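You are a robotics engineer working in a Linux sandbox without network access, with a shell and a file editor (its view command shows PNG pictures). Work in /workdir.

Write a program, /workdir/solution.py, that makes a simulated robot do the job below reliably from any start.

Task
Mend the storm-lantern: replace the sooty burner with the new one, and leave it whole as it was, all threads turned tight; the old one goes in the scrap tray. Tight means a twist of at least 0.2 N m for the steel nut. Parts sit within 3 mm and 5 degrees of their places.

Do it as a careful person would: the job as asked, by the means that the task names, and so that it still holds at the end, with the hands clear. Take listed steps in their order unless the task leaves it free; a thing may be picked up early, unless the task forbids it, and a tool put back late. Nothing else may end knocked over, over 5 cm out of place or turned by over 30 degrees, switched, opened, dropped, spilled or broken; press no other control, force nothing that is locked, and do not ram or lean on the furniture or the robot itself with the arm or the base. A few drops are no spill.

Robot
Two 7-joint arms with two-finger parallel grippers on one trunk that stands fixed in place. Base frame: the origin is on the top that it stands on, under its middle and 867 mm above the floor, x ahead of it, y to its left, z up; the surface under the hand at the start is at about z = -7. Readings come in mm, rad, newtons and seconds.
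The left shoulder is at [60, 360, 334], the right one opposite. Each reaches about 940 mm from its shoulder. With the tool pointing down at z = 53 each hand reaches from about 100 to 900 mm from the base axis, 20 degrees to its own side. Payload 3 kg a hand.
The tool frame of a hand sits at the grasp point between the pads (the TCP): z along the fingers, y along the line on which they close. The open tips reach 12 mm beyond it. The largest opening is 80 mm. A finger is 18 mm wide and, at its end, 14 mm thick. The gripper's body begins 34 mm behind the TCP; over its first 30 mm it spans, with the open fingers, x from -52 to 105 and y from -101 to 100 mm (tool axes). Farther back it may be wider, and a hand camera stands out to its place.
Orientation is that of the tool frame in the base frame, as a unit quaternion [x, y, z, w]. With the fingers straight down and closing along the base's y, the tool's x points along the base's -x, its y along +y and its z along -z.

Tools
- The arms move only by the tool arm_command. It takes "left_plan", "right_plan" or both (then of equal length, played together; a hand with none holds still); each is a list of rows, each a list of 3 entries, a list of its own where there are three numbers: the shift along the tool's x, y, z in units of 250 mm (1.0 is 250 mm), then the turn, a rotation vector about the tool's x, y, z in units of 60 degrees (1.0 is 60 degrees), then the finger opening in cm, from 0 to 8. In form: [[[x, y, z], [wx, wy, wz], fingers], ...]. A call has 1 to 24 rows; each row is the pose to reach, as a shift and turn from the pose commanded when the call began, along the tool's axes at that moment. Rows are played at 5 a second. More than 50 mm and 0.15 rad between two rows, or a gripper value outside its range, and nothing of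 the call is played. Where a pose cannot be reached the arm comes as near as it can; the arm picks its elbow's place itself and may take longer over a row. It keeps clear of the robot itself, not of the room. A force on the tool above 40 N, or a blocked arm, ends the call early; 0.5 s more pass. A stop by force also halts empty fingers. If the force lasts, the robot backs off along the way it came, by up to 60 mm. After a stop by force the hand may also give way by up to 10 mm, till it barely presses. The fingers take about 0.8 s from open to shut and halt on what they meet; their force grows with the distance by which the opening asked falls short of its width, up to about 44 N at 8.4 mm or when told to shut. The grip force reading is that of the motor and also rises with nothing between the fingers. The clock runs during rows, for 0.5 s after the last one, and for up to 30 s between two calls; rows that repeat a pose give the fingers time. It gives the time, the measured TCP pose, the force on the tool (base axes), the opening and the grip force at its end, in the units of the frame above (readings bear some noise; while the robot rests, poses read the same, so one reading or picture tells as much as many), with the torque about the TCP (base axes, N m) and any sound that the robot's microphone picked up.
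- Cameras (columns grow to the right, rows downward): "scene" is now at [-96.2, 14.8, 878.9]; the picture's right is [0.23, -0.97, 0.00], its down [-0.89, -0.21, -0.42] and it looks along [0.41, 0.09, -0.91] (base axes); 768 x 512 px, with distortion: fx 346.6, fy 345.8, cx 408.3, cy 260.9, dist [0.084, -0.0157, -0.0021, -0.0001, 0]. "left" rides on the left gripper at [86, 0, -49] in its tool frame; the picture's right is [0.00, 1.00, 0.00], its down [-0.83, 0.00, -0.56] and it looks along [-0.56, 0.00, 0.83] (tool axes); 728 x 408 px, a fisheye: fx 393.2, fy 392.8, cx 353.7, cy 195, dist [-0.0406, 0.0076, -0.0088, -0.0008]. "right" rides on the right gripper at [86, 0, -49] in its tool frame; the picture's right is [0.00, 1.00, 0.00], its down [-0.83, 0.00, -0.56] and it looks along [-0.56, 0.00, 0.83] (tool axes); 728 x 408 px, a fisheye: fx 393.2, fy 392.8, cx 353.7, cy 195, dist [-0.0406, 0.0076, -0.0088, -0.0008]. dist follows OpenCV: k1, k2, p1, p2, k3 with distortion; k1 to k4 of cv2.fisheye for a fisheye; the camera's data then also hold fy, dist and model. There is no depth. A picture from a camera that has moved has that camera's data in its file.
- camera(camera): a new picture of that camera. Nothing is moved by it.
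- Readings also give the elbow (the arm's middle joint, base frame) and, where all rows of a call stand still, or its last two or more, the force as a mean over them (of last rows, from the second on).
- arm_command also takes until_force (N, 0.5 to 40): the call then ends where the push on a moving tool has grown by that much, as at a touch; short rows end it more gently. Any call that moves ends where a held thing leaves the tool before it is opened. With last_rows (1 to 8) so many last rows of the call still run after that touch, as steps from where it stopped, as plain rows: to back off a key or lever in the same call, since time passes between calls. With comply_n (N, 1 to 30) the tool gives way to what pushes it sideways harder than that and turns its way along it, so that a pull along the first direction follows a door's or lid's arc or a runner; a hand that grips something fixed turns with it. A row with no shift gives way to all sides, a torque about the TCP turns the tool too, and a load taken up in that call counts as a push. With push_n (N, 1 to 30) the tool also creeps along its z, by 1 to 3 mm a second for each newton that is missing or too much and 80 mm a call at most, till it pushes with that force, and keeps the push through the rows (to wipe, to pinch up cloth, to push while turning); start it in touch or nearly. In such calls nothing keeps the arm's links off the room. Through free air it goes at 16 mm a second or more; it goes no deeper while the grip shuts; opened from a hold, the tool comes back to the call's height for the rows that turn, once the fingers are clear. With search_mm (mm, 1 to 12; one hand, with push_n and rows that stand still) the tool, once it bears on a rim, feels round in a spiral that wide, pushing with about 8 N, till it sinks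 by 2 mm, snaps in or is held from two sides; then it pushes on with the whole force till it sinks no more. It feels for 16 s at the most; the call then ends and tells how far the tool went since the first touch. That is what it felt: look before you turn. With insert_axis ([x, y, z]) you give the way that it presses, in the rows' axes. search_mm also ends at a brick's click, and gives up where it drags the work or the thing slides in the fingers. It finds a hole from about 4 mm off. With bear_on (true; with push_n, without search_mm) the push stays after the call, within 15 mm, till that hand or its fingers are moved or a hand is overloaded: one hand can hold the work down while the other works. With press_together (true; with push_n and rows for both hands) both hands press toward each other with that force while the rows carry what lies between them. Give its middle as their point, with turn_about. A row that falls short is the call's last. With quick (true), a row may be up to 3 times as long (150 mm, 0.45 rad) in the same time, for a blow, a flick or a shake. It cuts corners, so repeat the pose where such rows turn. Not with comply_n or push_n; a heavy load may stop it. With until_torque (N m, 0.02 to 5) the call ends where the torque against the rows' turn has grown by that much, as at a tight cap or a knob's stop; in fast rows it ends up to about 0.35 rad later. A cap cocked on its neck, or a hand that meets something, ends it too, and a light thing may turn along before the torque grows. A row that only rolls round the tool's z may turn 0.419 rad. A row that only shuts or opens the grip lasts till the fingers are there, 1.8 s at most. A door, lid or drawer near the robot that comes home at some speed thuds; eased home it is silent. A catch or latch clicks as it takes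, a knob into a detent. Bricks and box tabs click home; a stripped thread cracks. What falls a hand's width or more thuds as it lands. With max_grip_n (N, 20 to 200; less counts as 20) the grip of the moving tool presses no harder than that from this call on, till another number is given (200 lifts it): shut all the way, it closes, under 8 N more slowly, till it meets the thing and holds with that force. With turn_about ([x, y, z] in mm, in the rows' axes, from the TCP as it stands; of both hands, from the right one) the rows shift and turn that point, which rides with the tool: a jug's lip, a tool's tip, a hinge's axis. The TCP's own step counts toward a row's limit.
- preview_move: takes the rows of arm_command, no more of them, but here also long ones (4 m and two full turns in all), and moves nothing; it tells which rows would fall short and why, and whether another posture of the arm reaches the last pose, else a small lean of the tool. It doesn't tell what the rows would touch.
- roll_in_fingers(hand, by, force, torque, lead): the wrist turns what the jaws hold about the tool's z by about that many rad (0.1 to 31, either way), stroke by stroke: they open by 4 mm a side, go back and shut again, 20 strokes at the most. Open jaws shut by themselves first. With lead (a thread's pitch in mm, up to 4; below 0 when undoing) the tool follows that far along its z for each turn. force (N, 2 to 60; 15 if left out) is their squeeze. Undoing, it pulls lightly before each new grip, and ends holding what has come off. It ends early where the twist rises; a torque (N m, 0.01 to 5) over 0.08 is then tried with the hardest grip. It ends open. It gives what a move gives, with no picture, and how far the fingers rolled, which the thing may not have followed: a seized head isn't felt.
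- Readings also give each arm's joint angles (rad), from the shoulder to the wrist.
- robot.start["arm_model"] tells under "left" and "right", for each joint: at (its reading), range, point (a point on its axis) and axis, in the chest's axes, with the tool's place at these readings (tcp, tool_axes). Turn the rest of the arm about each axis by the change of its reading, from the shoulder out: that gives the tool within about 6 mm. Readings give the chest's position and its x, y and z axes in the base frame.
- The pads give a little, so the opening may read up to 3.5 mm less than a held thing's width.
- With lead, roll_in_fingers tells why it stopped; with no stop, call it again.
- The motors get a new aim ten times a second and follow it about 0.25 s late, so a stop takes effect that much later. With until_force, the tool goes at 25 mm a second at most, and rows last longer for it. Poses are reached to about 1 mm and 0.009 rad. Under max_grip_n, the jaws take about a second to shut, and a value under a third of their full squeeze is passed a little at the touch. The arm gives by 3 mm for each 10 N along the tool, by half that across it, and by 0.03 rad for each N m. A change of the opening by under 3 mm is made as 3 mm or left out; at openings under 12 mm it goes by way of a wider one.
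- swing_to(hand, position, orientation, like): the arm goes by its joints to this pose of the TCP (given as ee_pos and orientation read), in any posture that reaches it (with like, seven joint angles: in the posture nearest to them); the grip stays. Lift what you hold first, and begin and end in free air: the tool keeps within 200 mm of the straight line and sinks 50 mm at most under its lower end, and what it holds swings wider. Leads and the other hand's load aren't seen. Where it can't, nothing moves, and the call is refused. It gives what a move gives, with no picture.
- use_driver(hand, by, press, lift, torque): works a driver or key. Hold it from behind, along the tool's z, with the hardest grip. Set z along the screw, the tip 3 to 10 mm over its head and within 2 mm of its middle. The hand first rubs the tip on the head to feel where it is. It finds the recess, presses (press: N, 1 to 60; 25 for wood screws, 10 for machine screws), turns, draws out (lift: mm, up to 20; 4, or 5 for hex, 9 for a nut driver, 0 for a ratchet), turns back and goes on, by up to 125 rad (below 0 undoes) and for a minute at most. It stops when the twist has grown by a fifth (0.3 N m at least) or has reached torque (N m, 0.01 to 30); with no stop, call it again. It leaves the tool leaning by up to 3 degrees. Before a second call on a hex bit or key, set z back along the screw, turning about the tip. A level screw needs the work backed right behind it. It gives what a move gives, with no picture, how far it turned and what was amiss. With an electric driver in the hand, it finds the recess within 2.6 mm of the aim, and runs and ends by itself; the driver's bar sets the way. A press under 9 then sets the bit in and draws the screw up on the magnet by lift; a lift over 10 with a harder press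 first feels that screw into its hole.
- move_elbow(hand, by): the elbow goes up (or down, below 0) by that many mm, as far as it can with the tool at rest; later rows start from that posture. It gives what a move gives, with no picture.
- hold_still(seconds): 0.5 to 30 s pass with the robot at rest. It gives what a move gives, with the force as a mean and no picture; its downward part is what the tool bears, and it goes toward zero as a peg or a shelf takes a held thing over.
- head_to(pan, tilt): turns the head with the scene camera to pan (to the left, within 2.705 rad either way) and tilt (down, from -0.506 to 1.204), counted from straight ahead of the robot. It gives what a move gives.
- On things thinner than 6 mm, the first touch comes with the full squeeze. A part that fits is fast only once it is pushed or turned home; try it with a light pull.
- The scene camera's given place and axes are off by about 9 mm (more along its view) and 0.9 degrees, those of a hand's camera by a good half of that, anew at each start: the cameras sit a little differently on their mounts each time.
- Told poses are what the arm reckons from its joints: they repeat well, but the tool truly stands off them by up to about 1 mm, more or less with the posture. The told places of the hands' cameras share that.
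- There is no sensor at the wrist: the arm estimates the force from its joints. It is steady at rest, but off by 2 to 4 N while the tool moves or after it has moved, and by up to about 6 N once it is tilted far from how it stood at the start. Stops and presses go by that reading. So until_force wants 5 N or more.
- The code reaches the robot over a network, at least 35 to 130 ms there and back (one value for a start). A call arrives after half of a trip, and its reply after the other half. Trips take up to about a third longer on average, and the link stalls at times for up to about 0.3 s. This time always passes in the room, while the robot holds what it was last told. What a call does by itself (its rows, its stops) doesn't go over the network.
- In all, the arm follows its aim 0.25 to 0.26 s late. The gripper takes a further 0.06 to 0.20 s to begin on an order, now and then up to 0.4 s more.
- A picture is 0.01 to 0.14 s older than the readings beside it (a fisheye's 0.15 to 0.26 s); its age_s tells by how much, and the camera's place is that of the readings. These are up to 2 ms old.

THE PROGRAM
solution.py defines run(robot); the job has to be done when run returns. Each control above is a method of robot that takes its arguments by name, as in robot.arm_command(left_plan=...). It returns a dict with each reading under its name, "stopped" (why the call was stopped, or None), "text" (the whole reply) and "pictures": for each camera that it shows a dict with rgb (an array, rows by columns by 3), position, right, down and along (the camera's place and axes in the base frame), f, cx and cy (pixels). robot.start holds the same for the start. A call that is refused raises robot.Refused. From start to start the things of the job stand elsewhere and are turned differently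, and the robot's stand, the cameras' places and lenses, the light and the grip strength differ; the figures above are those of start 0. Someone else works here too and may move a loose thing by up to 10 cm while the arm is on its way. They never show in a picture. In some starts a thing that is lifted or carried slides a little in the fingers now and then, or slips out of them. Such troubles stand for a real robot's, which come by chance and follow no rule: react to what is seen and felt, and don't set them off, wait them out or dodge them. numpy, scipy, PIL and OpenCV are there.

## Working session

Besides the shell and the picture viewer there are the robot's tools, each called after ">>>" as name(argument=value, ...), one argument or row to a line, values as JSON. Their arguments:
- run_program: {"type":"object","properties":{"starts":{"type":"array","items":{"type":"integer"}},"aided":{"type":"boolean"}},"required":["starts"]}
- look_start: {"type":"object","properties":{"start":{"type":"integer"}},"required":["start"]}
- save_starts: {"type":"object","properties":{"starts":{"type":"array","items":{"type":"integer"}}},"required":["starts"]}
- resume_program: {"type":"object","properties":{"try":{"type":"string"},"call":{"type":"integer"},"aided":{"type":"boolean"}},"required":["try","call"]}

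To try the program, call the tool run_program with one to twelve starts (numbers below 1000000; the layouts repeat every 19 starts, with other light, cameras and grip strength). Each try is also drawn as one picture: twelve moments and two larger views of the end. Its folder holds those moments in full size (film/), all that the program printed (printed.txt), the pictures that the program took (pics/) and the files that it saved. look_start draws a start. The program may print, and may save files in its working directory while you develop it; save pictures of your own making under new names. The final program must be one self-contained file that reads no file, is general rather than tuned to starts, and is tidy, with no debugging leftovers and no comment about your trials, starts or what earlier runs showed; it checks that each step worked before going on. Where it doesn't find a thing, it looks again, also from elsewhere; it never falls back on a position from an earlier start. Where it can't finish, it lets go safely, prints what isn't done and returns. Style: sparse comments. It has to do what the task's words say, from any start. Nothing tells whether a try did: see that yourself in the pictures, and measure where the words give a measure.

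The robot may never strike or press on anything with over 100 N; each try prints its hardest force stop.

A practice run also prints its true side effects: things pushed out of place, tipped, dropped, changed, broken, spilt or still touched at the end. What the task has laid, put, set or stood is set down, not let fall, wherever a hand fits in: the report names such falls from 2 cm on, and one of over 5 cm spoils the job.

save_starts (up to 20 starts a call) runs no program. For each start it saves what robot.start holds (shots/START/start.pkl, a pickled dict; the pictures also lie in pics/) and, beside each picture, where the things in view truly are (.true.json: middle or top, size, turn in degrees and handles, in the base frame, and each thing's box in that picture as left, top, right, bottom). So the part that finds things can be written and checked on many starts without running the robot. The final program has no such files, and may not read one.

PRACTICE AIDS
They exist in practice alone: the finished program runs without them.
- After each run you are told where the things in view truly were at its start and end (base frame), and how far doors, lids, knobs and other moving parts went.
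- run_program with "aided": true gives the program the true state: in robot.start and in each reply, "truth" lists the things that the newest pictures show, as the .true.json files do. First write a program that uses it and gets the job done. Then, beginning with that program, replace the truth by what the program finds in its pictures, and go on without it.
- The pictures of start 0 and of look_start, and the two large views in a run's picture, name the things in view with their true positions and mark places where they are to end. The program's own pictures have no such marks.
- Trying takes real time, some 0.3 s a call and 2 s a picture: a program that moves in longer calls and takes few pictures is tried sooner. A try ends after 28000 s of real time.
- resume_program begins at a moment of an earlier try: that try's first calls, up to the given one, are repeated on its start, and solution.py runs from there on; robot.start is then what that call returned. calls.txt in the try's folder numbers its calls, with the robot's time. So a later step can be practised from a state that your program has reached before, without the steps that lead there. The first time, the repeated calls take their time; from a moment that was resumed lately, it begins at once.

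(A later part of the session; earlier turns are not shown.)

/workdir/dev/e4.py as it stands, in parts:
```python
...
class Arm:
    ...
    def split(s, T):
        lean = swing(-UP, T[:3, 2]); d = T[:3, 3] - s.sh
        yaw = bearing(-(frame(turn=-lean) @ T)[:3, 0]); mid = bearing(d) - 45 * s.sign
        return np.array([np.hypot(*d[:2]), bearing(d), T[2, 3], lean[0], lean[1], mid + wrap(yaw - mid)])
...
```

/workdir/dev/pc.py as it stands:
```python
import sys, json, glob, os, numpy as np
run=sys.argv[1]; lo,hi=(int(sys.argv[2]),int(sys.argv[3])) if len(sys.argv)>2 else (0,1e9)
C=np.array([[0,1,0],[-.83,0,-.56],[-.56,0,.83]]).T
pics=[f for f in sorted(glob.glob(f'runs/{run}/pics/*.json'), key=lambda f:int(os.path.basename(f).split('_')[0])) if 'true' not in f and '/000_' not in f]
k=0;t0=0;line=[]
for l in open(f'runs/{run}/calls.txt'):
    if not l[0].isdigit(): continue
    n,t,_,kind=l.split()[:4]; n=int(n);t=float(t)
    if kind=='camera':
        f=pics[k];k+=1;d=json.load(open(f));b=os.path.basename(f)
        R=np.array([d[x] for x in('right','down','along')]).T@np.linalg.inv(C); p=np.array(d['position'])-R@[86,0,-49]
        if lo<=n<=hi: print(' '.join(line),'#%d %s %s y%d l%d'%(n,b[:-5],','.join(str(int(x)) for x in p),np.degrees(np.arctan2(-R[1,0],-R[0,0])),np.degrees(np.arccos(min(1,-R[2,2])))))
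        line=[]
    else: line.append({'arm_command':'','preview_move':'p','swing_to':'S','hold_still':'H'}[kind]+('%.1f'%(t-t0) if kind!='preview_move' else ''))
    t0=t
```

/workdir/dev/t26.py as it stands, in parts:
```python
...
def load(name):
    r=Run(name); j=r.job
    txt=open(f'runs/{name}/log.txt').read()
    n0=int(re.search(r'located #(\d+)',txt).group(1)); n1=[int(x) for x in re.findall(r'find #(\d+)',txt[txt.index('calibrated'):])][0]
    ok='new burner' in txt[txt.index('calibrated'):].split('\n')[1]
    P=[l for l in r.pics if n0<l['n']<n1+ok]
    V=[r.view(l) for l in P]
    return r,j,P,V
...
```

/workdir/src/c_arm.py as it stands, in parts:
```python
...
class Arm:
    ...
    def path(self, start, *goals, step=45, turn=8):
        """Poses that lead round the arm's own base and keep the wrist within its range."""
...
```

```bash
cd /workdir && cat > dev/last.py <<'E'
import sys,glob,os,cv2,numpy as np
pre=sys.argv[1]
tiles=[]
for r in sorted(glob.glob(f'runs/{pre}_start*')):
    p=sorted([f for f in glob.glob(r+'/pics/*') if not f.endswith('json')],key=lambda f:int(os.path.basename(f).split('_')[0]))
    im=cv2.imread(p[-1]); h,w=im.shape[:2]
    im=im[:400,w//2-200:w//2+200].copy()
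    cv2.putText(im,r.split('start')[1]+' '+os.path.basename(p[-1]),(5,20),0,.6,(0,255,255),2)
    tiles.append(im)
while len(tiles)%4: tiles.append(tiles[0]*0)
cv2.imwrite('dev/last.png',np.vstack([np.hstack(tiles[i:i+4]) for i in range(0,len(tiles),4)]))
E
python dev/last.py 039; python dev/pc.py 039_start114 330 460 | cut -c1-170
```

```text
1.7 1.0 1.0 2.0 1.6 3.1 1.8 #332 374_right 231,89,206 y-98 l2
4.3 3.9 p 1.9 #337 379_right 299,379,86 y149 l2
2.3 4.2 1.2 1.5 #342 384_right 300,380,52 y149 l2
1.7 2.9 p #346 388_right 240,138,226 y77 l10
1.5 #348 391_right 241,138,204 y78 l10
1.5 2.0 1.7 2.5 #353 396_right 241,144,198 y78 l10
3.4 3.0 p 2.1 #358 401_right 341,-19,78 y0 l10
2.6 4.0 1.3 1.4 #363 406_right 332,-19,49 y6 l10
2.8 3.9 p #367 410_right 241,143,227 y120 l2
2.3 #369 413_right 242,144,186 y120 l2
2.1 1.0 1.1 1.8 2.5 1.6 #376 420_right 241,144,163 y119 l2
4.4 1.7 p 1.9 #381 425_right 259,260,170 y119 l2
4.8 3.9 1.4 1.5 #386 430_right 258,260,137 y119 l2
4.4 1.5 p #390 435_right 241,143,227 y114 l2
2.0 #392 437_right 241,144,107 y114 l2
1.5 1.0 1.1 1.9 1.7 1.7 #399 444_right 241,144,85 y114 l2
2.4 4.2 p 1.0 S1.3 p 2.0 #407 452_right 225,-106,107 y-111 l2
2.0 4.0 1.5 1.4 #412 457_right 225,-106,72 y-111 l2
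3.5 5.4 1.9 p 1.6 #418 464_right 340,380,67 y24 l2
3.1 2.0 p 1.4 #423 469_right 331,373,167 y59 l20
4.4 5.5 3.6 S1.2 3.1 p 1.0 S1.3 S1.5 p 2.9 #435 481_left 359,410,54 y-17 l10
1.1 1.1 1.0 1.9 1.9 1.6 5.9 p #444 491_left 340,379,91 y29 l10
2.1 4.0 1.2 1.5 #449 496_left 345,383,56 y29 l10
3.9 3.4 S2.2 6.4 4.4 p 2.2 #457 504_right 337,379,66 y24 l2
```

View /workdir/dev/last.png

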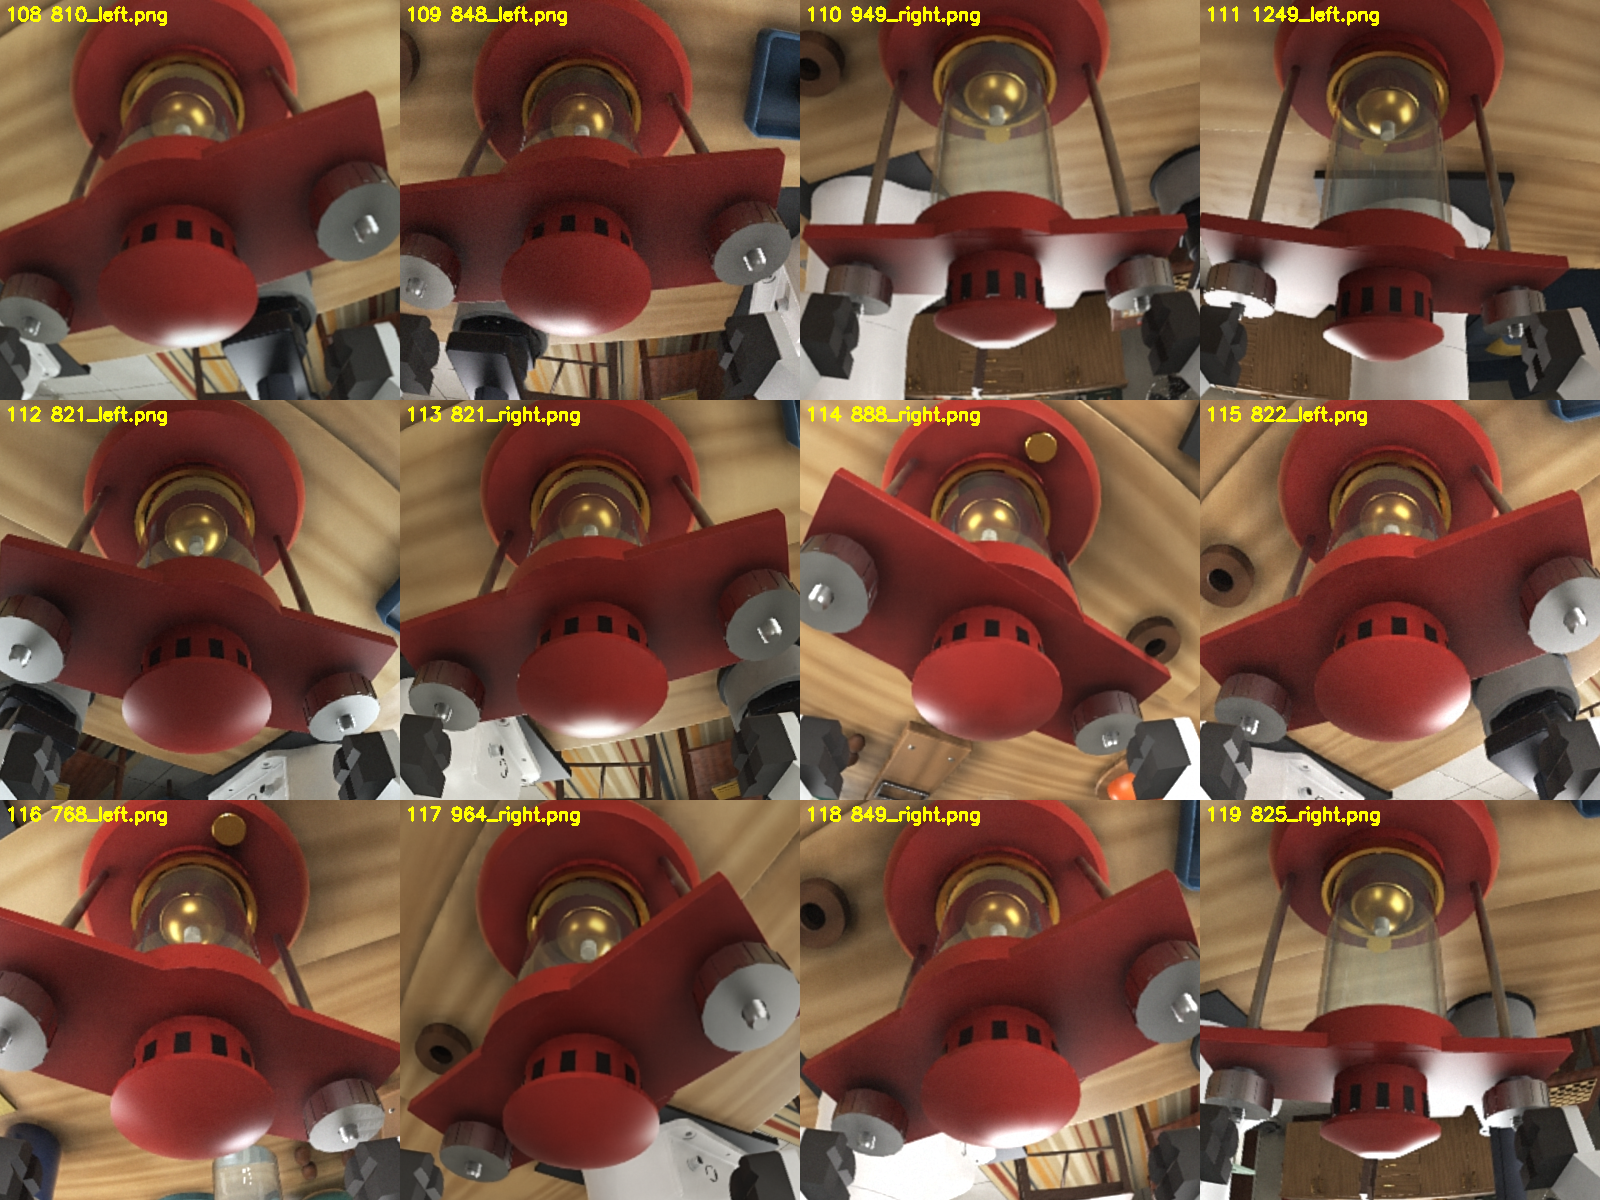

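```bash
cd /workdir && cat > dev/trayv.py <<'E'
import sys,glob,os,cv2,json,numpy as np
rows=[]
for run,c in (('039_start110',(268,-164,10)),('039_start114',(228,-104,5)),('039_start118',(214,4,10))):
    out=[]
    for f in sorted(glob.glob(f'runs/{run}/pics/*.json'),key=lambda f:int(os.path.basename(f).split('_')[0])):
        if 'true' in f or 'scene' in f: continue
        d=json.load(open(f)); R=np.array([d[x] for x in('right','down','along')]); p=R@(np.array(c)+[0,0,15]-d['position'])
        if p[2]<=0: continue
        uv=cv2.fisheye.projectPoints(p.reshape(1,1,3),np.zeros(3),np.zeros(3),np.array([[d['f'],0,d['cx']],[0,d['fy'],d['cy']],[0,0,1.]]),np.array(d['dist']))[0].ravel()
        if 20<uv[0]<708 and 20<uv[1]<388 and np.hypot(*p[:2])<1.4*p[2]: out.append((f,uv,np.linalg.norm(p)))
    near=[i for i,o in enumerate(out) if o[2]<210]
    idx=near[-2:]+[min(near[-1]+1,len(out)-1),(near[-1]+len(out))//2,len(out)-2,len(out)-1]
    tiles=[]
    for i in idx:
        f,uv,dist=out[i]; im=cv2.imread(f[:-5]+'.png'); s=int(393*150/dist)
        t=cv2.resize(cv2.getRectSubPix(im,(s,s),tuple(map(float,uv))),(260,260),interpolation=cv2.INTER_CUBIC)
        t=(255*(t/255)**.6).astype('uint8')
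        cv2.putText(t,run[-3:]+' '+os.path.basename(f)[:-5],(3,15),0,.5,(0,255,255),1); tiles.append(t)
    rows.append(np.hstack(tiles))
cv2.imwrite('dev/tray.png',np.vstack(rows))
E
python dev/trayv.py; grep -n "TRAY =" -A4 solution.py; grep -n "def burner" -A8 solution.py; grep -n "def set_down" -A32 solution.py; grep -n "def release" -A22 solution.py
```

```text
154:TRAY = [box('blue', (-48, 48), (-38, 38), (1, 4)),
155-        *[box('blue', (46.5 * s, 49.2 * s), (-39.2, 39.2), (0, 21.5)) for s in (1, -1)],
156-        *[box('blue', (-49.2, 49.2), (36.5 * s, 39.2 * s), (0, 21.5)) for s in (1, -1)]]
157-STAND = [lathe('brown', (26, 0), (26, 14)), lathe('dark', (9.5, 14.05))]
158-BOARD = box(None, (-88, 88), (-310, 310), (-9, 0)).points
136:def burner(paint, wick):
137-    return [lathe(paint, (16.5, 10), (16.5, 26.65)), lathe(paint, (8.3, 0), (8.3, 10)),
138-            lathe(paint, (16.9, 26.65), (14.8, 30), (10.9, 35.5), (5.6, 39)), lathe(wick, (4, 39), (4, 46))]
139-
140-
141-POSTS = (55, -55)
142-THREAD = 6  # turns of 1 mm that a nut makes on its post
143-TANK = [lathe('red', (68.8, 0), (70.9, 8), (71.8, 18), (71.3, 28), (63.5, 39.2)), lathe(None, (32, 39.2), (32, 49)),
144-        lathe('brass', (34.3, 57.8)), lathe('hollow', (31, 57.8)), lathe('dark', (10.5, 49.05)),
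270:    def set_downs(self, grasp):
271-        """The tilts at which it can be left from that grasp, the most upright first, with the hand's pose by it."""
272-        grasp = frame(turn=UP * (90 - bearing(grasp[:, 1])) * self.round) @ grasp
273-        for tilt in dict.fromkeys(s * tilt for tilt in ((90,) if self.lost else self.tilts) for s in (1, -1)):
274-            for lean in self.leans:
275-                hand = self.resting(tilt + lean, 0) @ grasp
276-                if hand[2, 2] < STEEP and carry(hand, CORNERS)[:, 2].min() > 1.2:
277-                    yield tilt, inv(self.resting(tilt, 0)) @ hand
278-                    break
279-
280-    def least_tilt(self, grasp):
281-        return next((abs(tilt) for tilt, _ in self.set_downs(grasp)), np.inf)
282-
283-
284-class Nut(Part):
285-    """A nut; its seat is the start of the thread, and `turns` tells how far down that it is."""
286-    leans = 0, 10, -10, 17, -17
287-
288-    def __init__(self, home, x):
289-        super().__init__('nut', NUT, home, (x, 0, 165.5 + THREAD), 14, 15.5, 15.5, 26, 36, tilts=(0, 90, 180))
290-        self.turns = THREAD
291-
292-    @property
293-    def sunk(self):
294-        return np.clip((self.seat - self.pose)[2, 3], 0, THREAD)
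295-
296-    def wind(self, turns):
297-        self.turns += turns
298-        self.pose = raised(self.seat, -np.clip(self.turns, 0, THREAD))
299-
300-
301-# ---------------------------------------------------------------- vision
302-
--
1311:    def set_down(self, part, hand, home):
1312-        """Lower the part till it bears on the table or the tray."""
1313-        arm, place = part.base, inv(world_of(home)) @ hand @ part.pose
1314-        self.travel(arm, raised(hand, 70), hand)
1315-        self.watch(arm, home or part)
1316-        hand = world_of(home) @ place @ inv(part.pose)
1317-        arm.move(raised(hand, 24), step=20)
1318-        if not arm.move(raised(hand, -16), step=1.8, until_force=7):
1319-            arm.refuse(f'nothing took the weight of the {part.name}')
1320-        # A touch that comes early by the same height twice in a row is the table's after all.
1321-        before, self.misfit = self.misfit, arm.world[2, 3] - hand[2, 3]
1322-        if self.misfit > 3 and abs(self.misfit - before) > 2 and not part.lost:
1323-            arm.move(raised(arm.aim, 20), step=10)
1324-            arm.refuse(f'something lies under the {part.name}')
1325-        self.release(arm, None)
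1326-
1327-    def release(self, arm, home):
1328-        part = arm.load
1329-        arm.let_go(home)
1330-        arm.move(backed(arm.aim, 36), step=15)
1331-        if not part.lost:
1332-            self.watch(arm, part)
1333-
1334-
1335-# ---------------------------------------------------------------- the job
1336-
1337-TIGHT = 0.22  # N m
1338-
1339-
1340-class Repair(Handler):
1341-    def __init__(self, robot):
1342-        lantern = self.lantern = Thing('lantern', TANK, 160)
1343-        self.tray, self.nuts = Thing('scrap tray', TRAY), [Nut(lantern, x) for x in POSTS]
1327:    def release(self, arm, home):
1328-        part = arm.load
1329-        arm.let_go(home)
1330-        arm.move(backed(arm.aim, 36), step=15)
1331-        if not part.lost:
1332-            self.watch(arm, part)
1333-
1334-
1335-# ---------------------------------------------------------------- the job
1336-
1337-TIGHT = 0.22  # N m
1338-
1339-
1340-class Repair(Handler):
1341-    def __init__(self, robot):
1342-        lantern = self.lantern = Thing('lantern', TANK, 160)
1343-        self.tray, self.nuts = Thing('scrap tray', TRAY), [Nut(lantern, x) for x in POSTS]
1344-        self.hood = Part('hood', HOOD, lantern, (0, 0, 151.5), 26, 16.5, 16.5, 65, 80)
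1345-        self.chimney = Part('chimney', CHIMNEY, lantern, (0, 0, 49), 9, 101, 95, 55, 80, squeeze=20, tilts=(0, 90))
1346-        self.sooty, self.new = (
1347-            Part(name, burner(paint, wick), lantern, (0, 0, 39), 10, 32, 20, 33, 48, tilts=(0, 51, 90, 121))
1348-            for name, paint, wick in (('sooty burner', 'soot', 'soot'), ('new burner', 'brass', 'white')))
1349-        fitted = [*self.nuts, self.hood, self.chimney, self.sooty]
```

View /workdir/dev/tray.png

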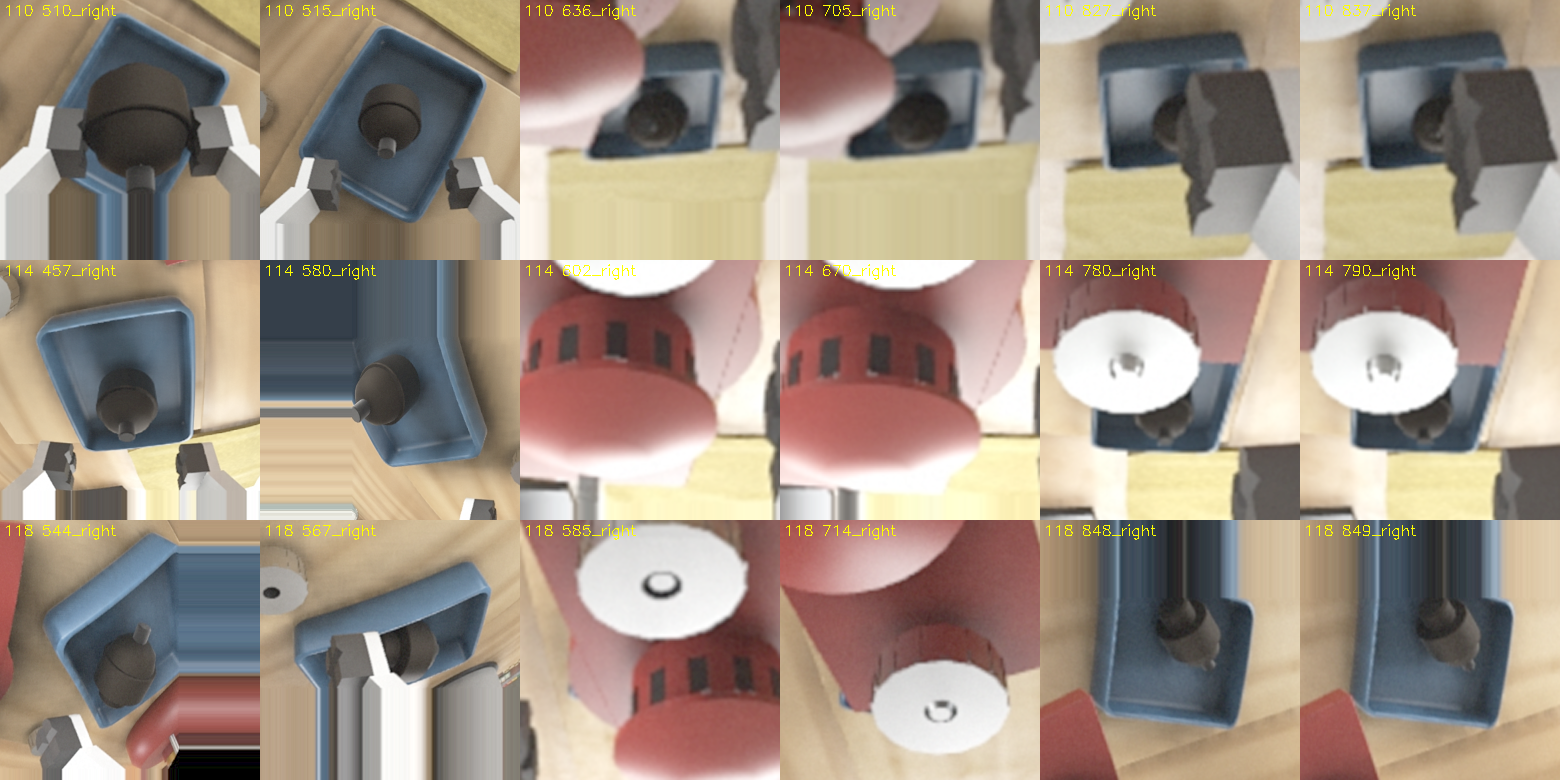

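```bash
cd /workdir && cat runs/039_start109/printed.txt; grep -v -E "^[0-9]+ [0-9.]+ s (arm_command|camera|preview_move|swing_to|hold_still)$" runs/039_start109/calls.txt runs/039_start117/calls.txt runs/039_start111/calls.txt | cut -c1-200 | head -40; sed -n 697,933p solution.py
```

```text
Trying again: the nut left the fingers
Trying again: stopped in row 15 (left hand): the force on the tool passed its limit at 40 N (the readings are from after the stop); the commanded pose is now the measured one
Trying again: the hand met something
The lantern is mended
# ---------------------------------------------------------------- arms

# The hand as blocks in the tool's frame: middle, half size, corner radius. The first is a finger.
HAND = np.array([(0, 7.25, -12, 9.5, 7.25, 22.5, 0), (0, 0, -44, 23, 101, 10, 8), (0, 0, -82, 32, 103, 28, 15),
                 (-38, 0, -64, 14, 17, 19, 0), (86, 0, -54, 20, 16, 24, 0), (50, 0, -70, 30, 9, 15, 0),
                 (0, 0, -123, 45, 45, 13, 45), (0, 0, -215, 90, 90, 80, 90)])
CORNERS = np.concatenate([block[:3] + block[3:6] * list(product((-1, 1), repeat=3)) for block in HAND])
# Points of the hand that keep away from the other arm, and the cost of a pose that barely does.
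SPINE, CRAMPED = ((0, 0, -90), (0, 0, 0), (0, 0, -220), (0, 70, -70), (0, -70, -70), (105, 0, -54)), 40
# The wrist and forearm as rows of balls: distance up the forearm, sideways spread, radius.
LINKS = (0, 85, 66), (90, 70, 62), (180, 40, 65)
# The robot's two pedestals and its mast.
TRUNK = np.concatenate([lathe(None, *((r, z) for z in range(0, 450, 25))).points[::4] + (x, y, 0)
                        for x, y, r in ((60, 360, 68), (60, -360, 68), (0, 0, 40))])


def hand_gaps(pose, opening, points, blocks=HAND):
    """The distance from each block of the hand to the nearest of the points."""
    local = carry(inv(pose), points)
    local = np.r_[local[(np.abs(local[:, :2]) < 170).all(1) & (local[:, 2] < 150)], [(0, 0, 500)]]
    local = np.repeat(local[None], len(blocks), 0)
    local[0, :, 1] = np.abs(local[0, :, 1]) - opening / 2 - .665 * np.clip(-5 - local[0, :, 2], 0, 20)
    out = np.abs(local - blocks[:, None, :3]) - blocks[:, None, 3:6]
    side = norm(np.maximum(out[..., :2] + blocks[:, None, 6:], 0), axis=2) - blocks[:, 6:]
    return np.hypot(np.maximum(side, 0), np.maximum(out[..., 2], 0)).min(1)


def laden(points):
    """The hand's blocks and one more round the points of its load."""
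    return np.r_[HAND, [(*(points.max(0) + points.min(0)) / 2, *np.ptp(points, axis=0) / 2, 0)]]


class Arm:
    def __init__(self, robot, side):
        self.robot, self.side, self.sign = robot, side, 1 if side == 'left' else -1
        self.shoulder = np.array([60., 360 * self.sign, 334])
        self.rest, self.parked = hand_pose((380, 770 * self.sign, 450), 40 * self.sign), False
        self.read(robot.start)
        self.aim, self.gap, self.load, self.grasp = self.world, 80, None, None
        self.target, self.refused = self.rest, []
        picture = robot.start['pictures'][side]
        told = frame(picture['position'], rotvec(np.array([picture[k] for k in ('right', 'down', 'along')]).T))
        self.camera = Body([], inv(self.world) @ told, self)

    def read(self, reply):
        turn = Rotation.from_quat(reply[self.side + '_orientation']).as_rotvec(degrees=True)
        self.world = frame(reply[self.side + '_ee_pos'], turn)
        self.opening, self.joints = reply[self.side + '_grip_width'], reply[self.side + '_joint angles']
        self.twist, self.elbow = reply[self.side + '_ft_torque'][2], reply[self.side + '_elbow'] - self.shoulder

    def posture(self, pose):
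        """With the elbow up: the wrist's centre from the shoulder, the forearm's way, the way on to the hand."""
        axis = pose[:3, 2]
        wrist = pose[:3, 3] - 207 * axis - self.shoulder
        offset = outward = unit(wrist * (1, 1, 0))
        for _ in range(3):
            centre = wrist - 88 * offset
            span = norm(centre)
            dip = np.arccos(min((span ** 2 + 47624) / (785.6 * span), 1)) + .21 - np.arcsin(centre[2] / span)
            forearm = unit(centre * (1, 1, 0)) * np.cos(dip) - UP * np.sin(dip)
            offset = unit(forearm + outward - axis * (axis @ (forearm + outward)))
        return centre, forearm, offset

    def strain(self, pose):
        """How awkward the pose is; infinite where it is out of reach."""
        centre, forearm, offset = self.posture(pose)
        span, roll = norm(centre), wrap(bearing(-offset @ pose[:3, :2]) + 45 * self.sign)
        across = unit(np.array([-centre[1], centre[0], 0]))
        kinked = pose[:3, 2] @ np.cross(across, forearm) < .4 * abs(pose[:3, 2] @ across) - .15
        fold = 209 - np.hypot(norm(centre[:2]), max(centre[2], 0))
        if kinked or fold > 0 or span > 712 or abs(roll) > 148:
            return np.inf
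        room = norm(carry(pose, SPINE)[:, :2] - self.shoulder[:2] * (1, -1), axis=1)
        cramp = 0 if room[0] > max(215 - pose[2, 3] / 6, 180) else CRAMPED if room.min() > 146 else np.inf
        return ((span - 450) / 240) ** 4 + 10 * np.exp(fold / 20) + (roll / 150) ** 4 + 6 * norm(pose[:2, 2]) + cramp

    def link_gap(self, pose, points):
        centre, forearm, offset = self.posture(pose)
        sides = np.outer((-1, 0, 1), np.cross(pose[:3, 2], offset))
        return min(cdist(self.shoulder + centre - up * forearm + spread * sides, points).min(initial=1e3) - radius
                   for up, spread, radius in LINKS)

    def polar(self, pose):
        lean, out = swing(-UP, pose[:3, 2]), pose[:3, 3] - self.shoulder
        yaw, middle = bearing(-(frame(turn=-lean) @ pose)[:3, 0]), bearing(out) - 45 * self.sign
        return np.array([norm(out[:2]), bearing(out), pose[2, 3], *lean[:2], middle + wrap(yaw - middle)])

    def path(self, start, *goals, step=45, turn=8):
        """Poses that lead round the arm's own base and keep the wrist within its range."""
        poses = []
        for a, b in zip((start,) + goals, goals):
            first, last, farthest = self.polar(a), self.polar(b), max(a[0, 3], b[0, 3], 400)
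            count, excess = 1, 1
            while excess >= 1:
                count = int(np.ceil(count * excess))
                leg = [a]
                for radius, azimuth, z, *lean, yaw in np.linspace(first, last, count + 1)[1:]:
                    x, y, _ = carry(frame(self.shoulder, UP * azimuth), (radius, 0, 0))
                    leg.append(frame((min(x, farthest), y, z), (*lean, 0)) @ hand_pose((0, 0, 0), yaw))
                excess = (np.array([apart(p, q) for p, q in zip(leg, leg[1:])]) / (step, turn)).max() - 1e-6
            poses += leg[1:]
        return poses

    def plan(self, poses):
        moves = [inv(self.aim) @ pose for pose in poses]
        rows = [[(move[:3, 3] / 250).tolist(), (rotvec(move) / 60).tolist(), self.gap / 10] for move in moves]
        return {self.side + '_plan': rows}

    def can_reach(self, *goals):
        try:
            reply = self.robot.preview_move(**self.plan(self.path(self.aim, *goals, step=180, turn=45)))
        except self.robot.Refused:
            return False
        return 'fall short' not in reply['text']

    def refuse(self, trouble):
        self.refused.append(self.target)
        raise Setback(trouble)

    def play(self, poses, **options):
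        """Run through the poses; tell whether an expected touch ended it."""
        for k in range(0, len(poses), 24):
            rows = poses[k:k + 24]
            reply = self.robot.arm_command(**self.plan(rows), **options)
            self.read(reply)
            trouble = reply['stopped'] or ('a pose was out of reach' if 'out of reach' in reply['text'] else '')
            touched = 'as much as was asked' in trouble
            if touched:
                way = unit(rows[-1][:3, 3] - self.aim[:3, 3])
                self.aim = frame(way * (way @ (self.world - rows[-1])[:3, 3])) @ rows[-1]
            else:
                self.aim = self.world if trouble else rows[-1]
            if 'left the tool' in trouble:
                self.read(self.robot.hold_still(seconds=1))
            if self.load and self.opening < self.load.width - 5:
                raise Setback(f'the {self.load.name} left the fingers')
            if touched:
                return True
            if trouble:
                self.refuse(trouble)
        return False

    def move(self, *goals, step=45, turn=8, **options):
        return self.play(self.path(self.aim, *goals, step=step, turn=turn) + [goals[-1]], **options)

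    def repose(self, pose, like):
        """Go to a pose close by, in the posture nearest to these joint angles."""
        with suppress(self.robot.Refused):
            reply = self.robot.swing_to(hand=self.side, position=pose[:3, 3].tolist(), like=[float(q) for q in like],
                                        orientation=Rotation.from_matrix(pose[:3, :3]).as_quat().tolist())
            self.read(reply)
            self.aim = self.world if reply['stopped'] else pose
            if reply['stopped']:
                raise Setback(reply['stopped'])

    def straighten(self, leeway):
        """Bring the elbow back over the line from the shoulder to the wrist; tell whether it is near that."""
        out = unit(self.posture(self.aim)[0] * (1, 1, 0))
        if abs(self.joints[2]) > leeway:
            clear = raised(self.aim, 40)  # the hand dips while the posture changes
            if self.aim[2, 3] < 300 and self.can_reach(clear):
                self.move(clear)
            for stages in range(int(abs(self.joints[2]) / .6) + 1, 0, -1):
                like = np.array(self.joints)
                like[[0, 2]] += ((-self.sign * np.radians(bearing(out)), 0) - like[[0, 2]]) / stages
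                self.repose(self.aim, like)
        return abs(self.joints[2]) < .9 or abs(np.cross(out, self.elbow)[2]) < 130

    def draw_back(self):
        """Go straight back and up, away from the tall things at the far side of the table."""
        shift = np.array([min(380 - self.aim[0, 3], 0), 0, max(450 - self.aim[2, 3], 0)])
        self.play([frame(shift * k / 12) @ self.aim for k in range(1, 13)])

    def tuck(self):
        """Turn the shoulder out of the other arm's way."""
        self.repose(self.rest, (.6, -.5, -1.25, 1.9, -.45, 1.45, .2))
        self.parked = True

    def creep(self, goal, step=5):
        """A slow move on which nothing should be met."""
        start = self.aim
        if self.move(goal, step=step, until_force=12):
            self.move(start, step=10)
            self.refuse('the hand met something')

    def settle(self, goal):
        """Come down to a pose in steps, taking out the error that the joints' friction leaves."""
        for height in (6, 3, 0):
            self.move(raised(goal, height))
            error = (self.world - self.aim)[:3, 3]
            self.aim = frame(error) @ self.aim
            if norm(error[:2]) < .3:
                break

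    def revolve(self, angle, rise=0., turn=23.8):
        """Turn about the vertical through the grasp point."""
        count = int(abs(angle) / (turn if self.aim[2, 2] < -.9999 else min(turn, 8))) + 1
        poses = [raised(turned(self.aim, angle * k / count), rise * k / count) for k in range(1, count + 1)]
        self.play(poses + poses[-1:])

    def fingers(self, gap, **options):
        self.gap = gap
        self.play([self.aim] * 2, **options)

    def grip(self, part, squeeze=None):
        gap = self.gap
        self.fingers(part.width - 14, max_grip_n=squeeze or part.squeeze)
        if not -3.5 < self.opening - part.width < (16 if part.lost else 3.5):
            self.fingers(gap)
            raise Setback(f'the fingers did not close on the {part.name}')

    def hold(self, part):
        part.attach(self)
        if part.round:
            part.pose = part.pose @ frame(turn=UP * (bearing(part.pose[1]) - 90))
        part.pose[1, 3] = 0
        self.load, self.grasp, part.dropped = part, part.pose, False

    def let_go(self, home):
        part, self.load = self.load, None
        part.attach(home)
        part.topple()
        self.fingers(float(np.clip(self.opening + 8, part.gap, 80)))

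    def recover(self):
        """After a setback: give up a load that is gone, and let go of what isn't a load."""
        if self.load and self.opening < self.load.width - 5:
            self.load.lost = self.load.dropped = True
            self.let_go(None)
        if self.load is None and self.gap < self.opening - 3:
            self.fingers(min(self.opening + 10, 80))
            self.move(backed(self.aim, 36), step=15)

    def snap(self):
        return View(self.robot.camera(camera=self.side)['pictures'][self.side], self.world, self.camera, self.opening)
```

```bash
cd /workdir && python dev/pc.py 039_start109 | grep -v -E " (23[3-9],-(2[7-9]|3[0-3])|2(4[7-9]|5[0-4]),-1(3[6-9]|4[0-2])),[12][0-9][0-9] " | sed -n '30,200p' | cut -c1-130 | tail -62
```

```text
2.9 4.8 p #353 395_left 243,-83,232 y-125 l2
2.2 #355 398_left 242,-83,192 y-125 l2
2.1 1.0 1.0 1.8 2.2 1.7 #362 405_left 242,-83,169 y-125 l2
4.3 1.9 p 1.8 #367 410_left 199,20,177 y-90 l2
4.9 3.7 1.5 1.4 #372 415_left 198,19,143 y-89 l2
4.0 2.0 p 1.0 S1.4 p 1.2 #380 424_left 243,-83,232 y-118 l2
1.9 #382 426_left 242,-83,113 y-118 l2
1.4 1.0 1.1 1.7 1.7 1.6 #389 433_left 243,-83,92 y-118 l2
2.3 3.2 p 1.9 #394 438_left 255,-256,113 y150 l2
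1.9 4.3 1.2 1.5 #399 443_left 255,-256,79 y150 l2
4.7 5.6 2.4 S2.0 5.4 1.4 p 1.6 #408 453_right 266,149,76 y35 l2
1.1 1.0 1.0 1.8 1.6 1.7 2.2 3.3 p 1.0 S1.2 p 1.3 #422 467_right 242,-84,238 y132 l2
2.5 #424 470_right 241,-84,95 y133 l2
1.6 1.0 1.1 2.3 1.2 1.5 #431 477_right 242,-85,112 y133 l2
4.7 2.0 p 1.2 #436 482_right 199,20,144 y89 l2
1.6 1.0 1.0 1.8 2.3 1.6 2.2 2.0 p 1.0 #447 493_right 242,-84,308 y136 l3
5.6 #449 495_right 242,-84,176 y136 l3
4.9 1.0 2.6 1.2 1.4 #455 502_right 242,-84,193 y136 l2
2.3 5.4 S1.8 6.4 2.0 p 3.3 #463 510_left 374,-304,51 y30 l10
1.1 1.1 1.8 1.6 1.6 2.3 3.8 p 1.0 S1.4 p 1.2 #476 524_left 242,-83,245 y-82 l10
2.5 #478 526_left 242,-83,213 y-79 l10
2.6 1.0 1.0 3.8 1.4 1.4 #485 533_left 241,-76,211 y-79 l10
4.5 2.2 p 2.0 #490 538_left 199,80,57 y-83 l2
1.5 1.1 1.0 1.9 1.4 1.4 1.2 2.6 6.9 p 1.0 S1.4 S1.5 p 2.2 #602 654_left 353,56,47 y24 l10
2.3 2.8 1.3 1.4 #617 669_left 252,-131,229 y-115 l10
2.1 2.6 p 1.0 #791 847_left 244,-84,221 y-179 l2
 #792 848_left 244,-84,221 y-179 l2
```

```bash
cd /workdir && python dev/pc.py 039_start117 340 640 | cut -c1-130 | head -60
```

```text
1.7 2.0 1.9 3.0 1.8 #340 381_right 258,53,208 y-102 l2
4.8 5.4 2.6 p 1.8 #346 387_right 380,-59,79 y0 l2
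2.2 3.8 1.2 1.4 #351 393_right 379,-60,45 y0 l2
1.9 2.9 p 1.0 S1.7 p 1.2 #359 401_right 272,106,229 y74 l2
1.4 #361 403_right 272,107,207 y74 l2
1.5 1.0 1.0 1.8 2.1 2.4 #368 410_right 273,107,201 y73 l2
2.3 2.0 p 1.8 #373 415_right 219,-39,89 y59 l2
2.1 3.8 1.2 1.4 #378 421_right 220,-38,55 y60 l2
2.9 2.4 p #382 425_right 272,107,229 y115 l2
2.2 #384 427_right 273,107,189 y115 l2
2.1 1.0 1.0 1.8 2.4 2.1 #391 434_right 273,106,166 y116 l2
3.8 H1.6 1.4 2.5 #396 439_right 272,107,396 y119 l2
11.7 p #399 443_right 271,106,291 y179 l2
11.5 p #402 446_right 272,106,229 y115 l2
2.1 #404 448_right 271,106,189 y116 l2
2.0 2.0 2.3 1.6 #409 453_right 271,106,166 y116 l2
4.6 1.8 p 1.8 #414 458_right 260,219,174 y149 l2
4.4 4.0 1.3 1.5 #419 464_right 259,219,140 y149 l2
5.2 5.4 2.0 S2.0 5.4 p 1.0 S1.2 S1.3 p 1.2 #431 476_left 273,106,230 y-141 l2
2.0 #433 478_left 274,107,111 y-141 l2
1.3 2.0 1.8 1.6 #438 483_left 273,107,88 y-141 l2
2.3 2.8 p 1.8 #443 489_left 289,-154,110 y-93 l2
2.0 4.1 1.2 1.4 #448 494_left 289,-154,74 y-93 l2
3.9 5.4 1.4 S1.5 6.3 4.2 p 2.4 #457 503_right 320,360,70 y41 l2
1.1 1.0 1.0 1.8 1.6 1.6 2.0 H1.6 1.2 1.5 5.4 3.4 S0.9 3.1 S1.5 p #474 521_left 320,359,385 y-20 l2
4.9 S1.8 6.3 3.4 p 2.4 #481 528_right 320,359,178 y40 l2
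4.2 #483 531_right 321,361,70 y41 l2
1.0 1.0 1.0 1.8 2.1 1.7 2.1 2.6 p 1.0 #494 542_right 274,107,234 y109 l2
2.4 #496 544_right 273,107,91 y109 l2
1.5 2.9 1.2 1.4 #501 549_right 273,106,108 y110 l2
3.6 1.8 p 1.3 #506 554_right 261,219,141 y77 l2
1.9 2.0 2.6 1.6 2.2 1.8 p 1.0 #515 563_right 273,106,304 y114 l2
4.7 #517 566_right 273,106,171 y113 l2
4.1 2.8 1.8 1.4 #522 571_right 274,106,187 y113 l2
2.1 2.2 p 1.8 #527 576_right 219,-38,56 y60 l2
1.1 1.0 1.0 1.9 1.6 1.6 2.0 2.0 p #537 586_right 273,107,240 y74 l2
2.1 #539 588_right 273,107,206 y74 l2
1.8 4.4 1.2 1.4 #544 593_right 273,106,206 y74 l2
4.5 2.0 p 2.1 #549 599_right 319,-58,55 y114 l2
1.1 2.0 2.1 1.6 2.0 2.6 p #557 607_right 288,159,249 y109 l2
2.3 #559 609_right 288,159,214 y109 l3
2.0 3.0 1.2 1.4 #564 614_right 287,159,227 y109 l2
3.0 #566 616_right 287,159,227 y-100 l2
1.5 1.0 1.0 1.8 1.8 1.1 3.4 1.2 2.6 3.7 #577 627_right 288,159,225 y-100 l2
1.6 2.0 1.8 1.0 3.0 1.2 2.7 3.4 #586 637_right 288,159,224 y-100 l2
1.5 1.0 1.0 1.8 1.8 3.0 1.2 2.6 3.4 #596 647_right 289,159,224 y-100 l2
1.6 1.0 1.0 1.8 1.6 3.0 1.2 2.6 3.4 #606 657_right 288,159,224 y-100 l2
1.6 2.0 1.4 3.0 1.2 2.6 3.3 #614 666_right 288,159,223 y-100 l2
1.6 2.0 1.6 3.0 2.2 2.6 3.3 #622 674_right 289,159,222 y-100 l2
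1.5 1.0 2.0 1.8 3.0 1.2 2.6 3.5 #631 683_right 288,160,221 y-100 l2
```

```bash
cd /workdir && python dev/pc.py 039_start109 190 356 | cut -c1-120 | grep -v -E "^(1\.[0-9] ){3,5}(2\.[0-9]|3\.[0-9]) 1\.[0-9] (2\.[0-9]|3\.[0-9]) " ; echo; python dev/pc.py 039_start109 486 520 | cut -c1-120; echo; python dev/pc.py 039_start117 640 910 | cut -c1-110 | tail -48
```

```text
1.6 2.0 1.6 3.0 1.2 2.7 3.3 #241 276_left 249,-138,226 y97 l2
1.6 2.0 1.4 3.0 1.2 2.6 3.4 #259 296_left 249,-138,229 y97 l2
1.6 2.1 1.7 3.0 1.2 2.6 3.4 #277 315_left 249,-138,229 y97 l2
1.6 2.0 1.6 3.1 1.8 #283 322_left 248,-138,212 y-22 l2
4.5 p 1.2 H1.6 1.4 p 1.5 S2.6 S1.5 S1.9 3.5 S1.5 S1.3 p #298 337_left 249,-137,394 y-120 l2
3.6 p #301 341_left 249,-137,323 y-99 l2
6.0 p #304 344_left 249,-138,229 y-130 l2
1.5 2.1 1.6 1.8 #309 349_left 249,-138,211 y-130 l2
4.8 2.8 p 1.8 #314 354_left 360,80,82 y-149 l2
2.3 3.6 5.6 4.0 p 1.7 #321 362_left 359,60,82 y-29 l2
2.1 3.9 1.2 1.4 #326 367_left 358,60,48 y-29 l2
2.0 2.2 p #330 371_left 240,-76,232 y-82 l10
1.4 #332 373_left 240,-76,209 y-82 l10
1.4 1.1 1.0 1.8 1.6 2.4 #339 381_left 240,-82,204 y-82 l10
2.6 3.8 p 2.0 #344 386_left 379,-300,83 y29 l10
2.3 4.2 1.2 1.4 #349 391_left 374,-303,49 y30 l10
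2.9 4.8 p #353 395_left 243,-83,232 y-125 l2
2.2 #355 398_left 242,-83,192 y-125 l2

4.5 2.2 p 2.0 #490 538_left 199,80,57 y-83 l2
1.2 1.0 1.1 1.8 1.4 1.6 2.0 1.8 p #500 548_left 234,-29,252 y-87 l2
2.8 #502 550_left 235,-29,217 y-87 l2
2.5 1.0 1.0 2.4 1.2 1.4 #509 558_left 235,-28,230 y-87 l2
2.8 #511 560_left 235,-30,230 y37 l2

1.2 1.0 1.2 1.8 1.8 3.0 1.2 2.6 3.4 #749 804_right 256,54,222 y-102 l2
1.1 1.0 1.0 1.8 1.6 3.0 1.2 2.6 2.3 #759 814_right 256,54,221 y133 l2
1.7 1.0 1.8 1.8 2.0 1.6 2.6 2.4 #768 824_right 256,54,221 y133 l2
1.6 1.1 1.0 1.7 1.8 1.9 1.2 2.7 1.5 #778 834_right 257,54,219 y125 l2
1.6 1.0 1.0 1.8 1.4 1.0 1.4 #786 842_right 257,54,184 y117 l2
2.0 #788 844_right 257,54,184 y109 l2
2.0 #790 846_right 257,55,184 y101 l2
1.9 #792 848_right 257,55,184 y93 l2
1.5 1.2 1.4 1.3 #797 853_right 257,54,219 y97 l2
1.5 1.0 1.0 1.8 1.4 1.0 1.4 #805 861_right 257,53,185 y89 l2
1.8 #807 863_right 257,54,185 y81 l2
1.9 #809 865_right 257,54,184 y73 l2
1.9 #811 867_right 257,54,184 y65 l2
1.9 #813 869_right 258,54,184 y57 l2
1.9 #815 871_right 258,54,184 y50 l2
1.9 #817 873_right 258,54,184 y41 l2
1.9 #819 875_right 258,54,184 y33 l2
1.9 2.6 #822 878_right 257,53,216 y33 l2
2.0 3.2 p 1.0 #827 884_right 289,158,220 y126 l2
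1.6 1.1 2.0 1.4 1.0 1.4 #834 891_right 289,160,184 y119 l2
2.0 #836 893_right 289,160,184 y111 l2
2.0 #838 895_right 289,160,184 y103 l2
2.0 #840 897_right 290,160,184 y95 l2
1.9 #842 899_right 290,160,184 y87 l2
1.9 #844 901_right 290,160,184 y79 l2
1.9 #846 903_right 290,160,184 y71 l2
1.8 #848 905_right 290,160,184 y63 l2
1.9 #850 907_right 291,160,184 y55 l2
1.9 #852 909_right 290,160,184 y47 l2
2.1 2.6 #855 912_right 290,159,216 y47 l2
2.4 1.0 #858 915_right 290,160,219 y126 l2
1.6 1.0 2.0 1.6 1.1 1.3 #865 922_right 289,160,183 y119 l2
1.9 #867 924_right 290,160,183 y111 l2
2.0 #869 926_right 290,160,182 y104 l2
1.9 #871 928_right 290,161,182 y96 l2
1.9 #873 930_right 290,160,182 y88 l2
1.9 #875 932_right 290,160,182 y79 l2
1.8 #877 934_right 290,160,181 y71 l2
1.8 #879 936_right 291,160,182 y64 l2
1.8 #881 938_right 290,160,181 y55 l2
1.8 #883 940_right 290,159,181 y47 l2
2.0 2.6 #886 943_right 290,159,216 y47 l2
2.5 1.0 #889 946_right 289,159,220 y126 l2
1.6 1.0 1.0 1.8 1.4 1.1 1.4 #897 955_right 289,160,183 y120 l2
2.0 #899 957_right 290,160,182 y111 l2
2.0 2.6 #902 960_right 289,160,216 y111 l2
2.2 p #905 963_right 271,107,217 y119 l2
 #906 964_right 271,107,217 y119 l2
```

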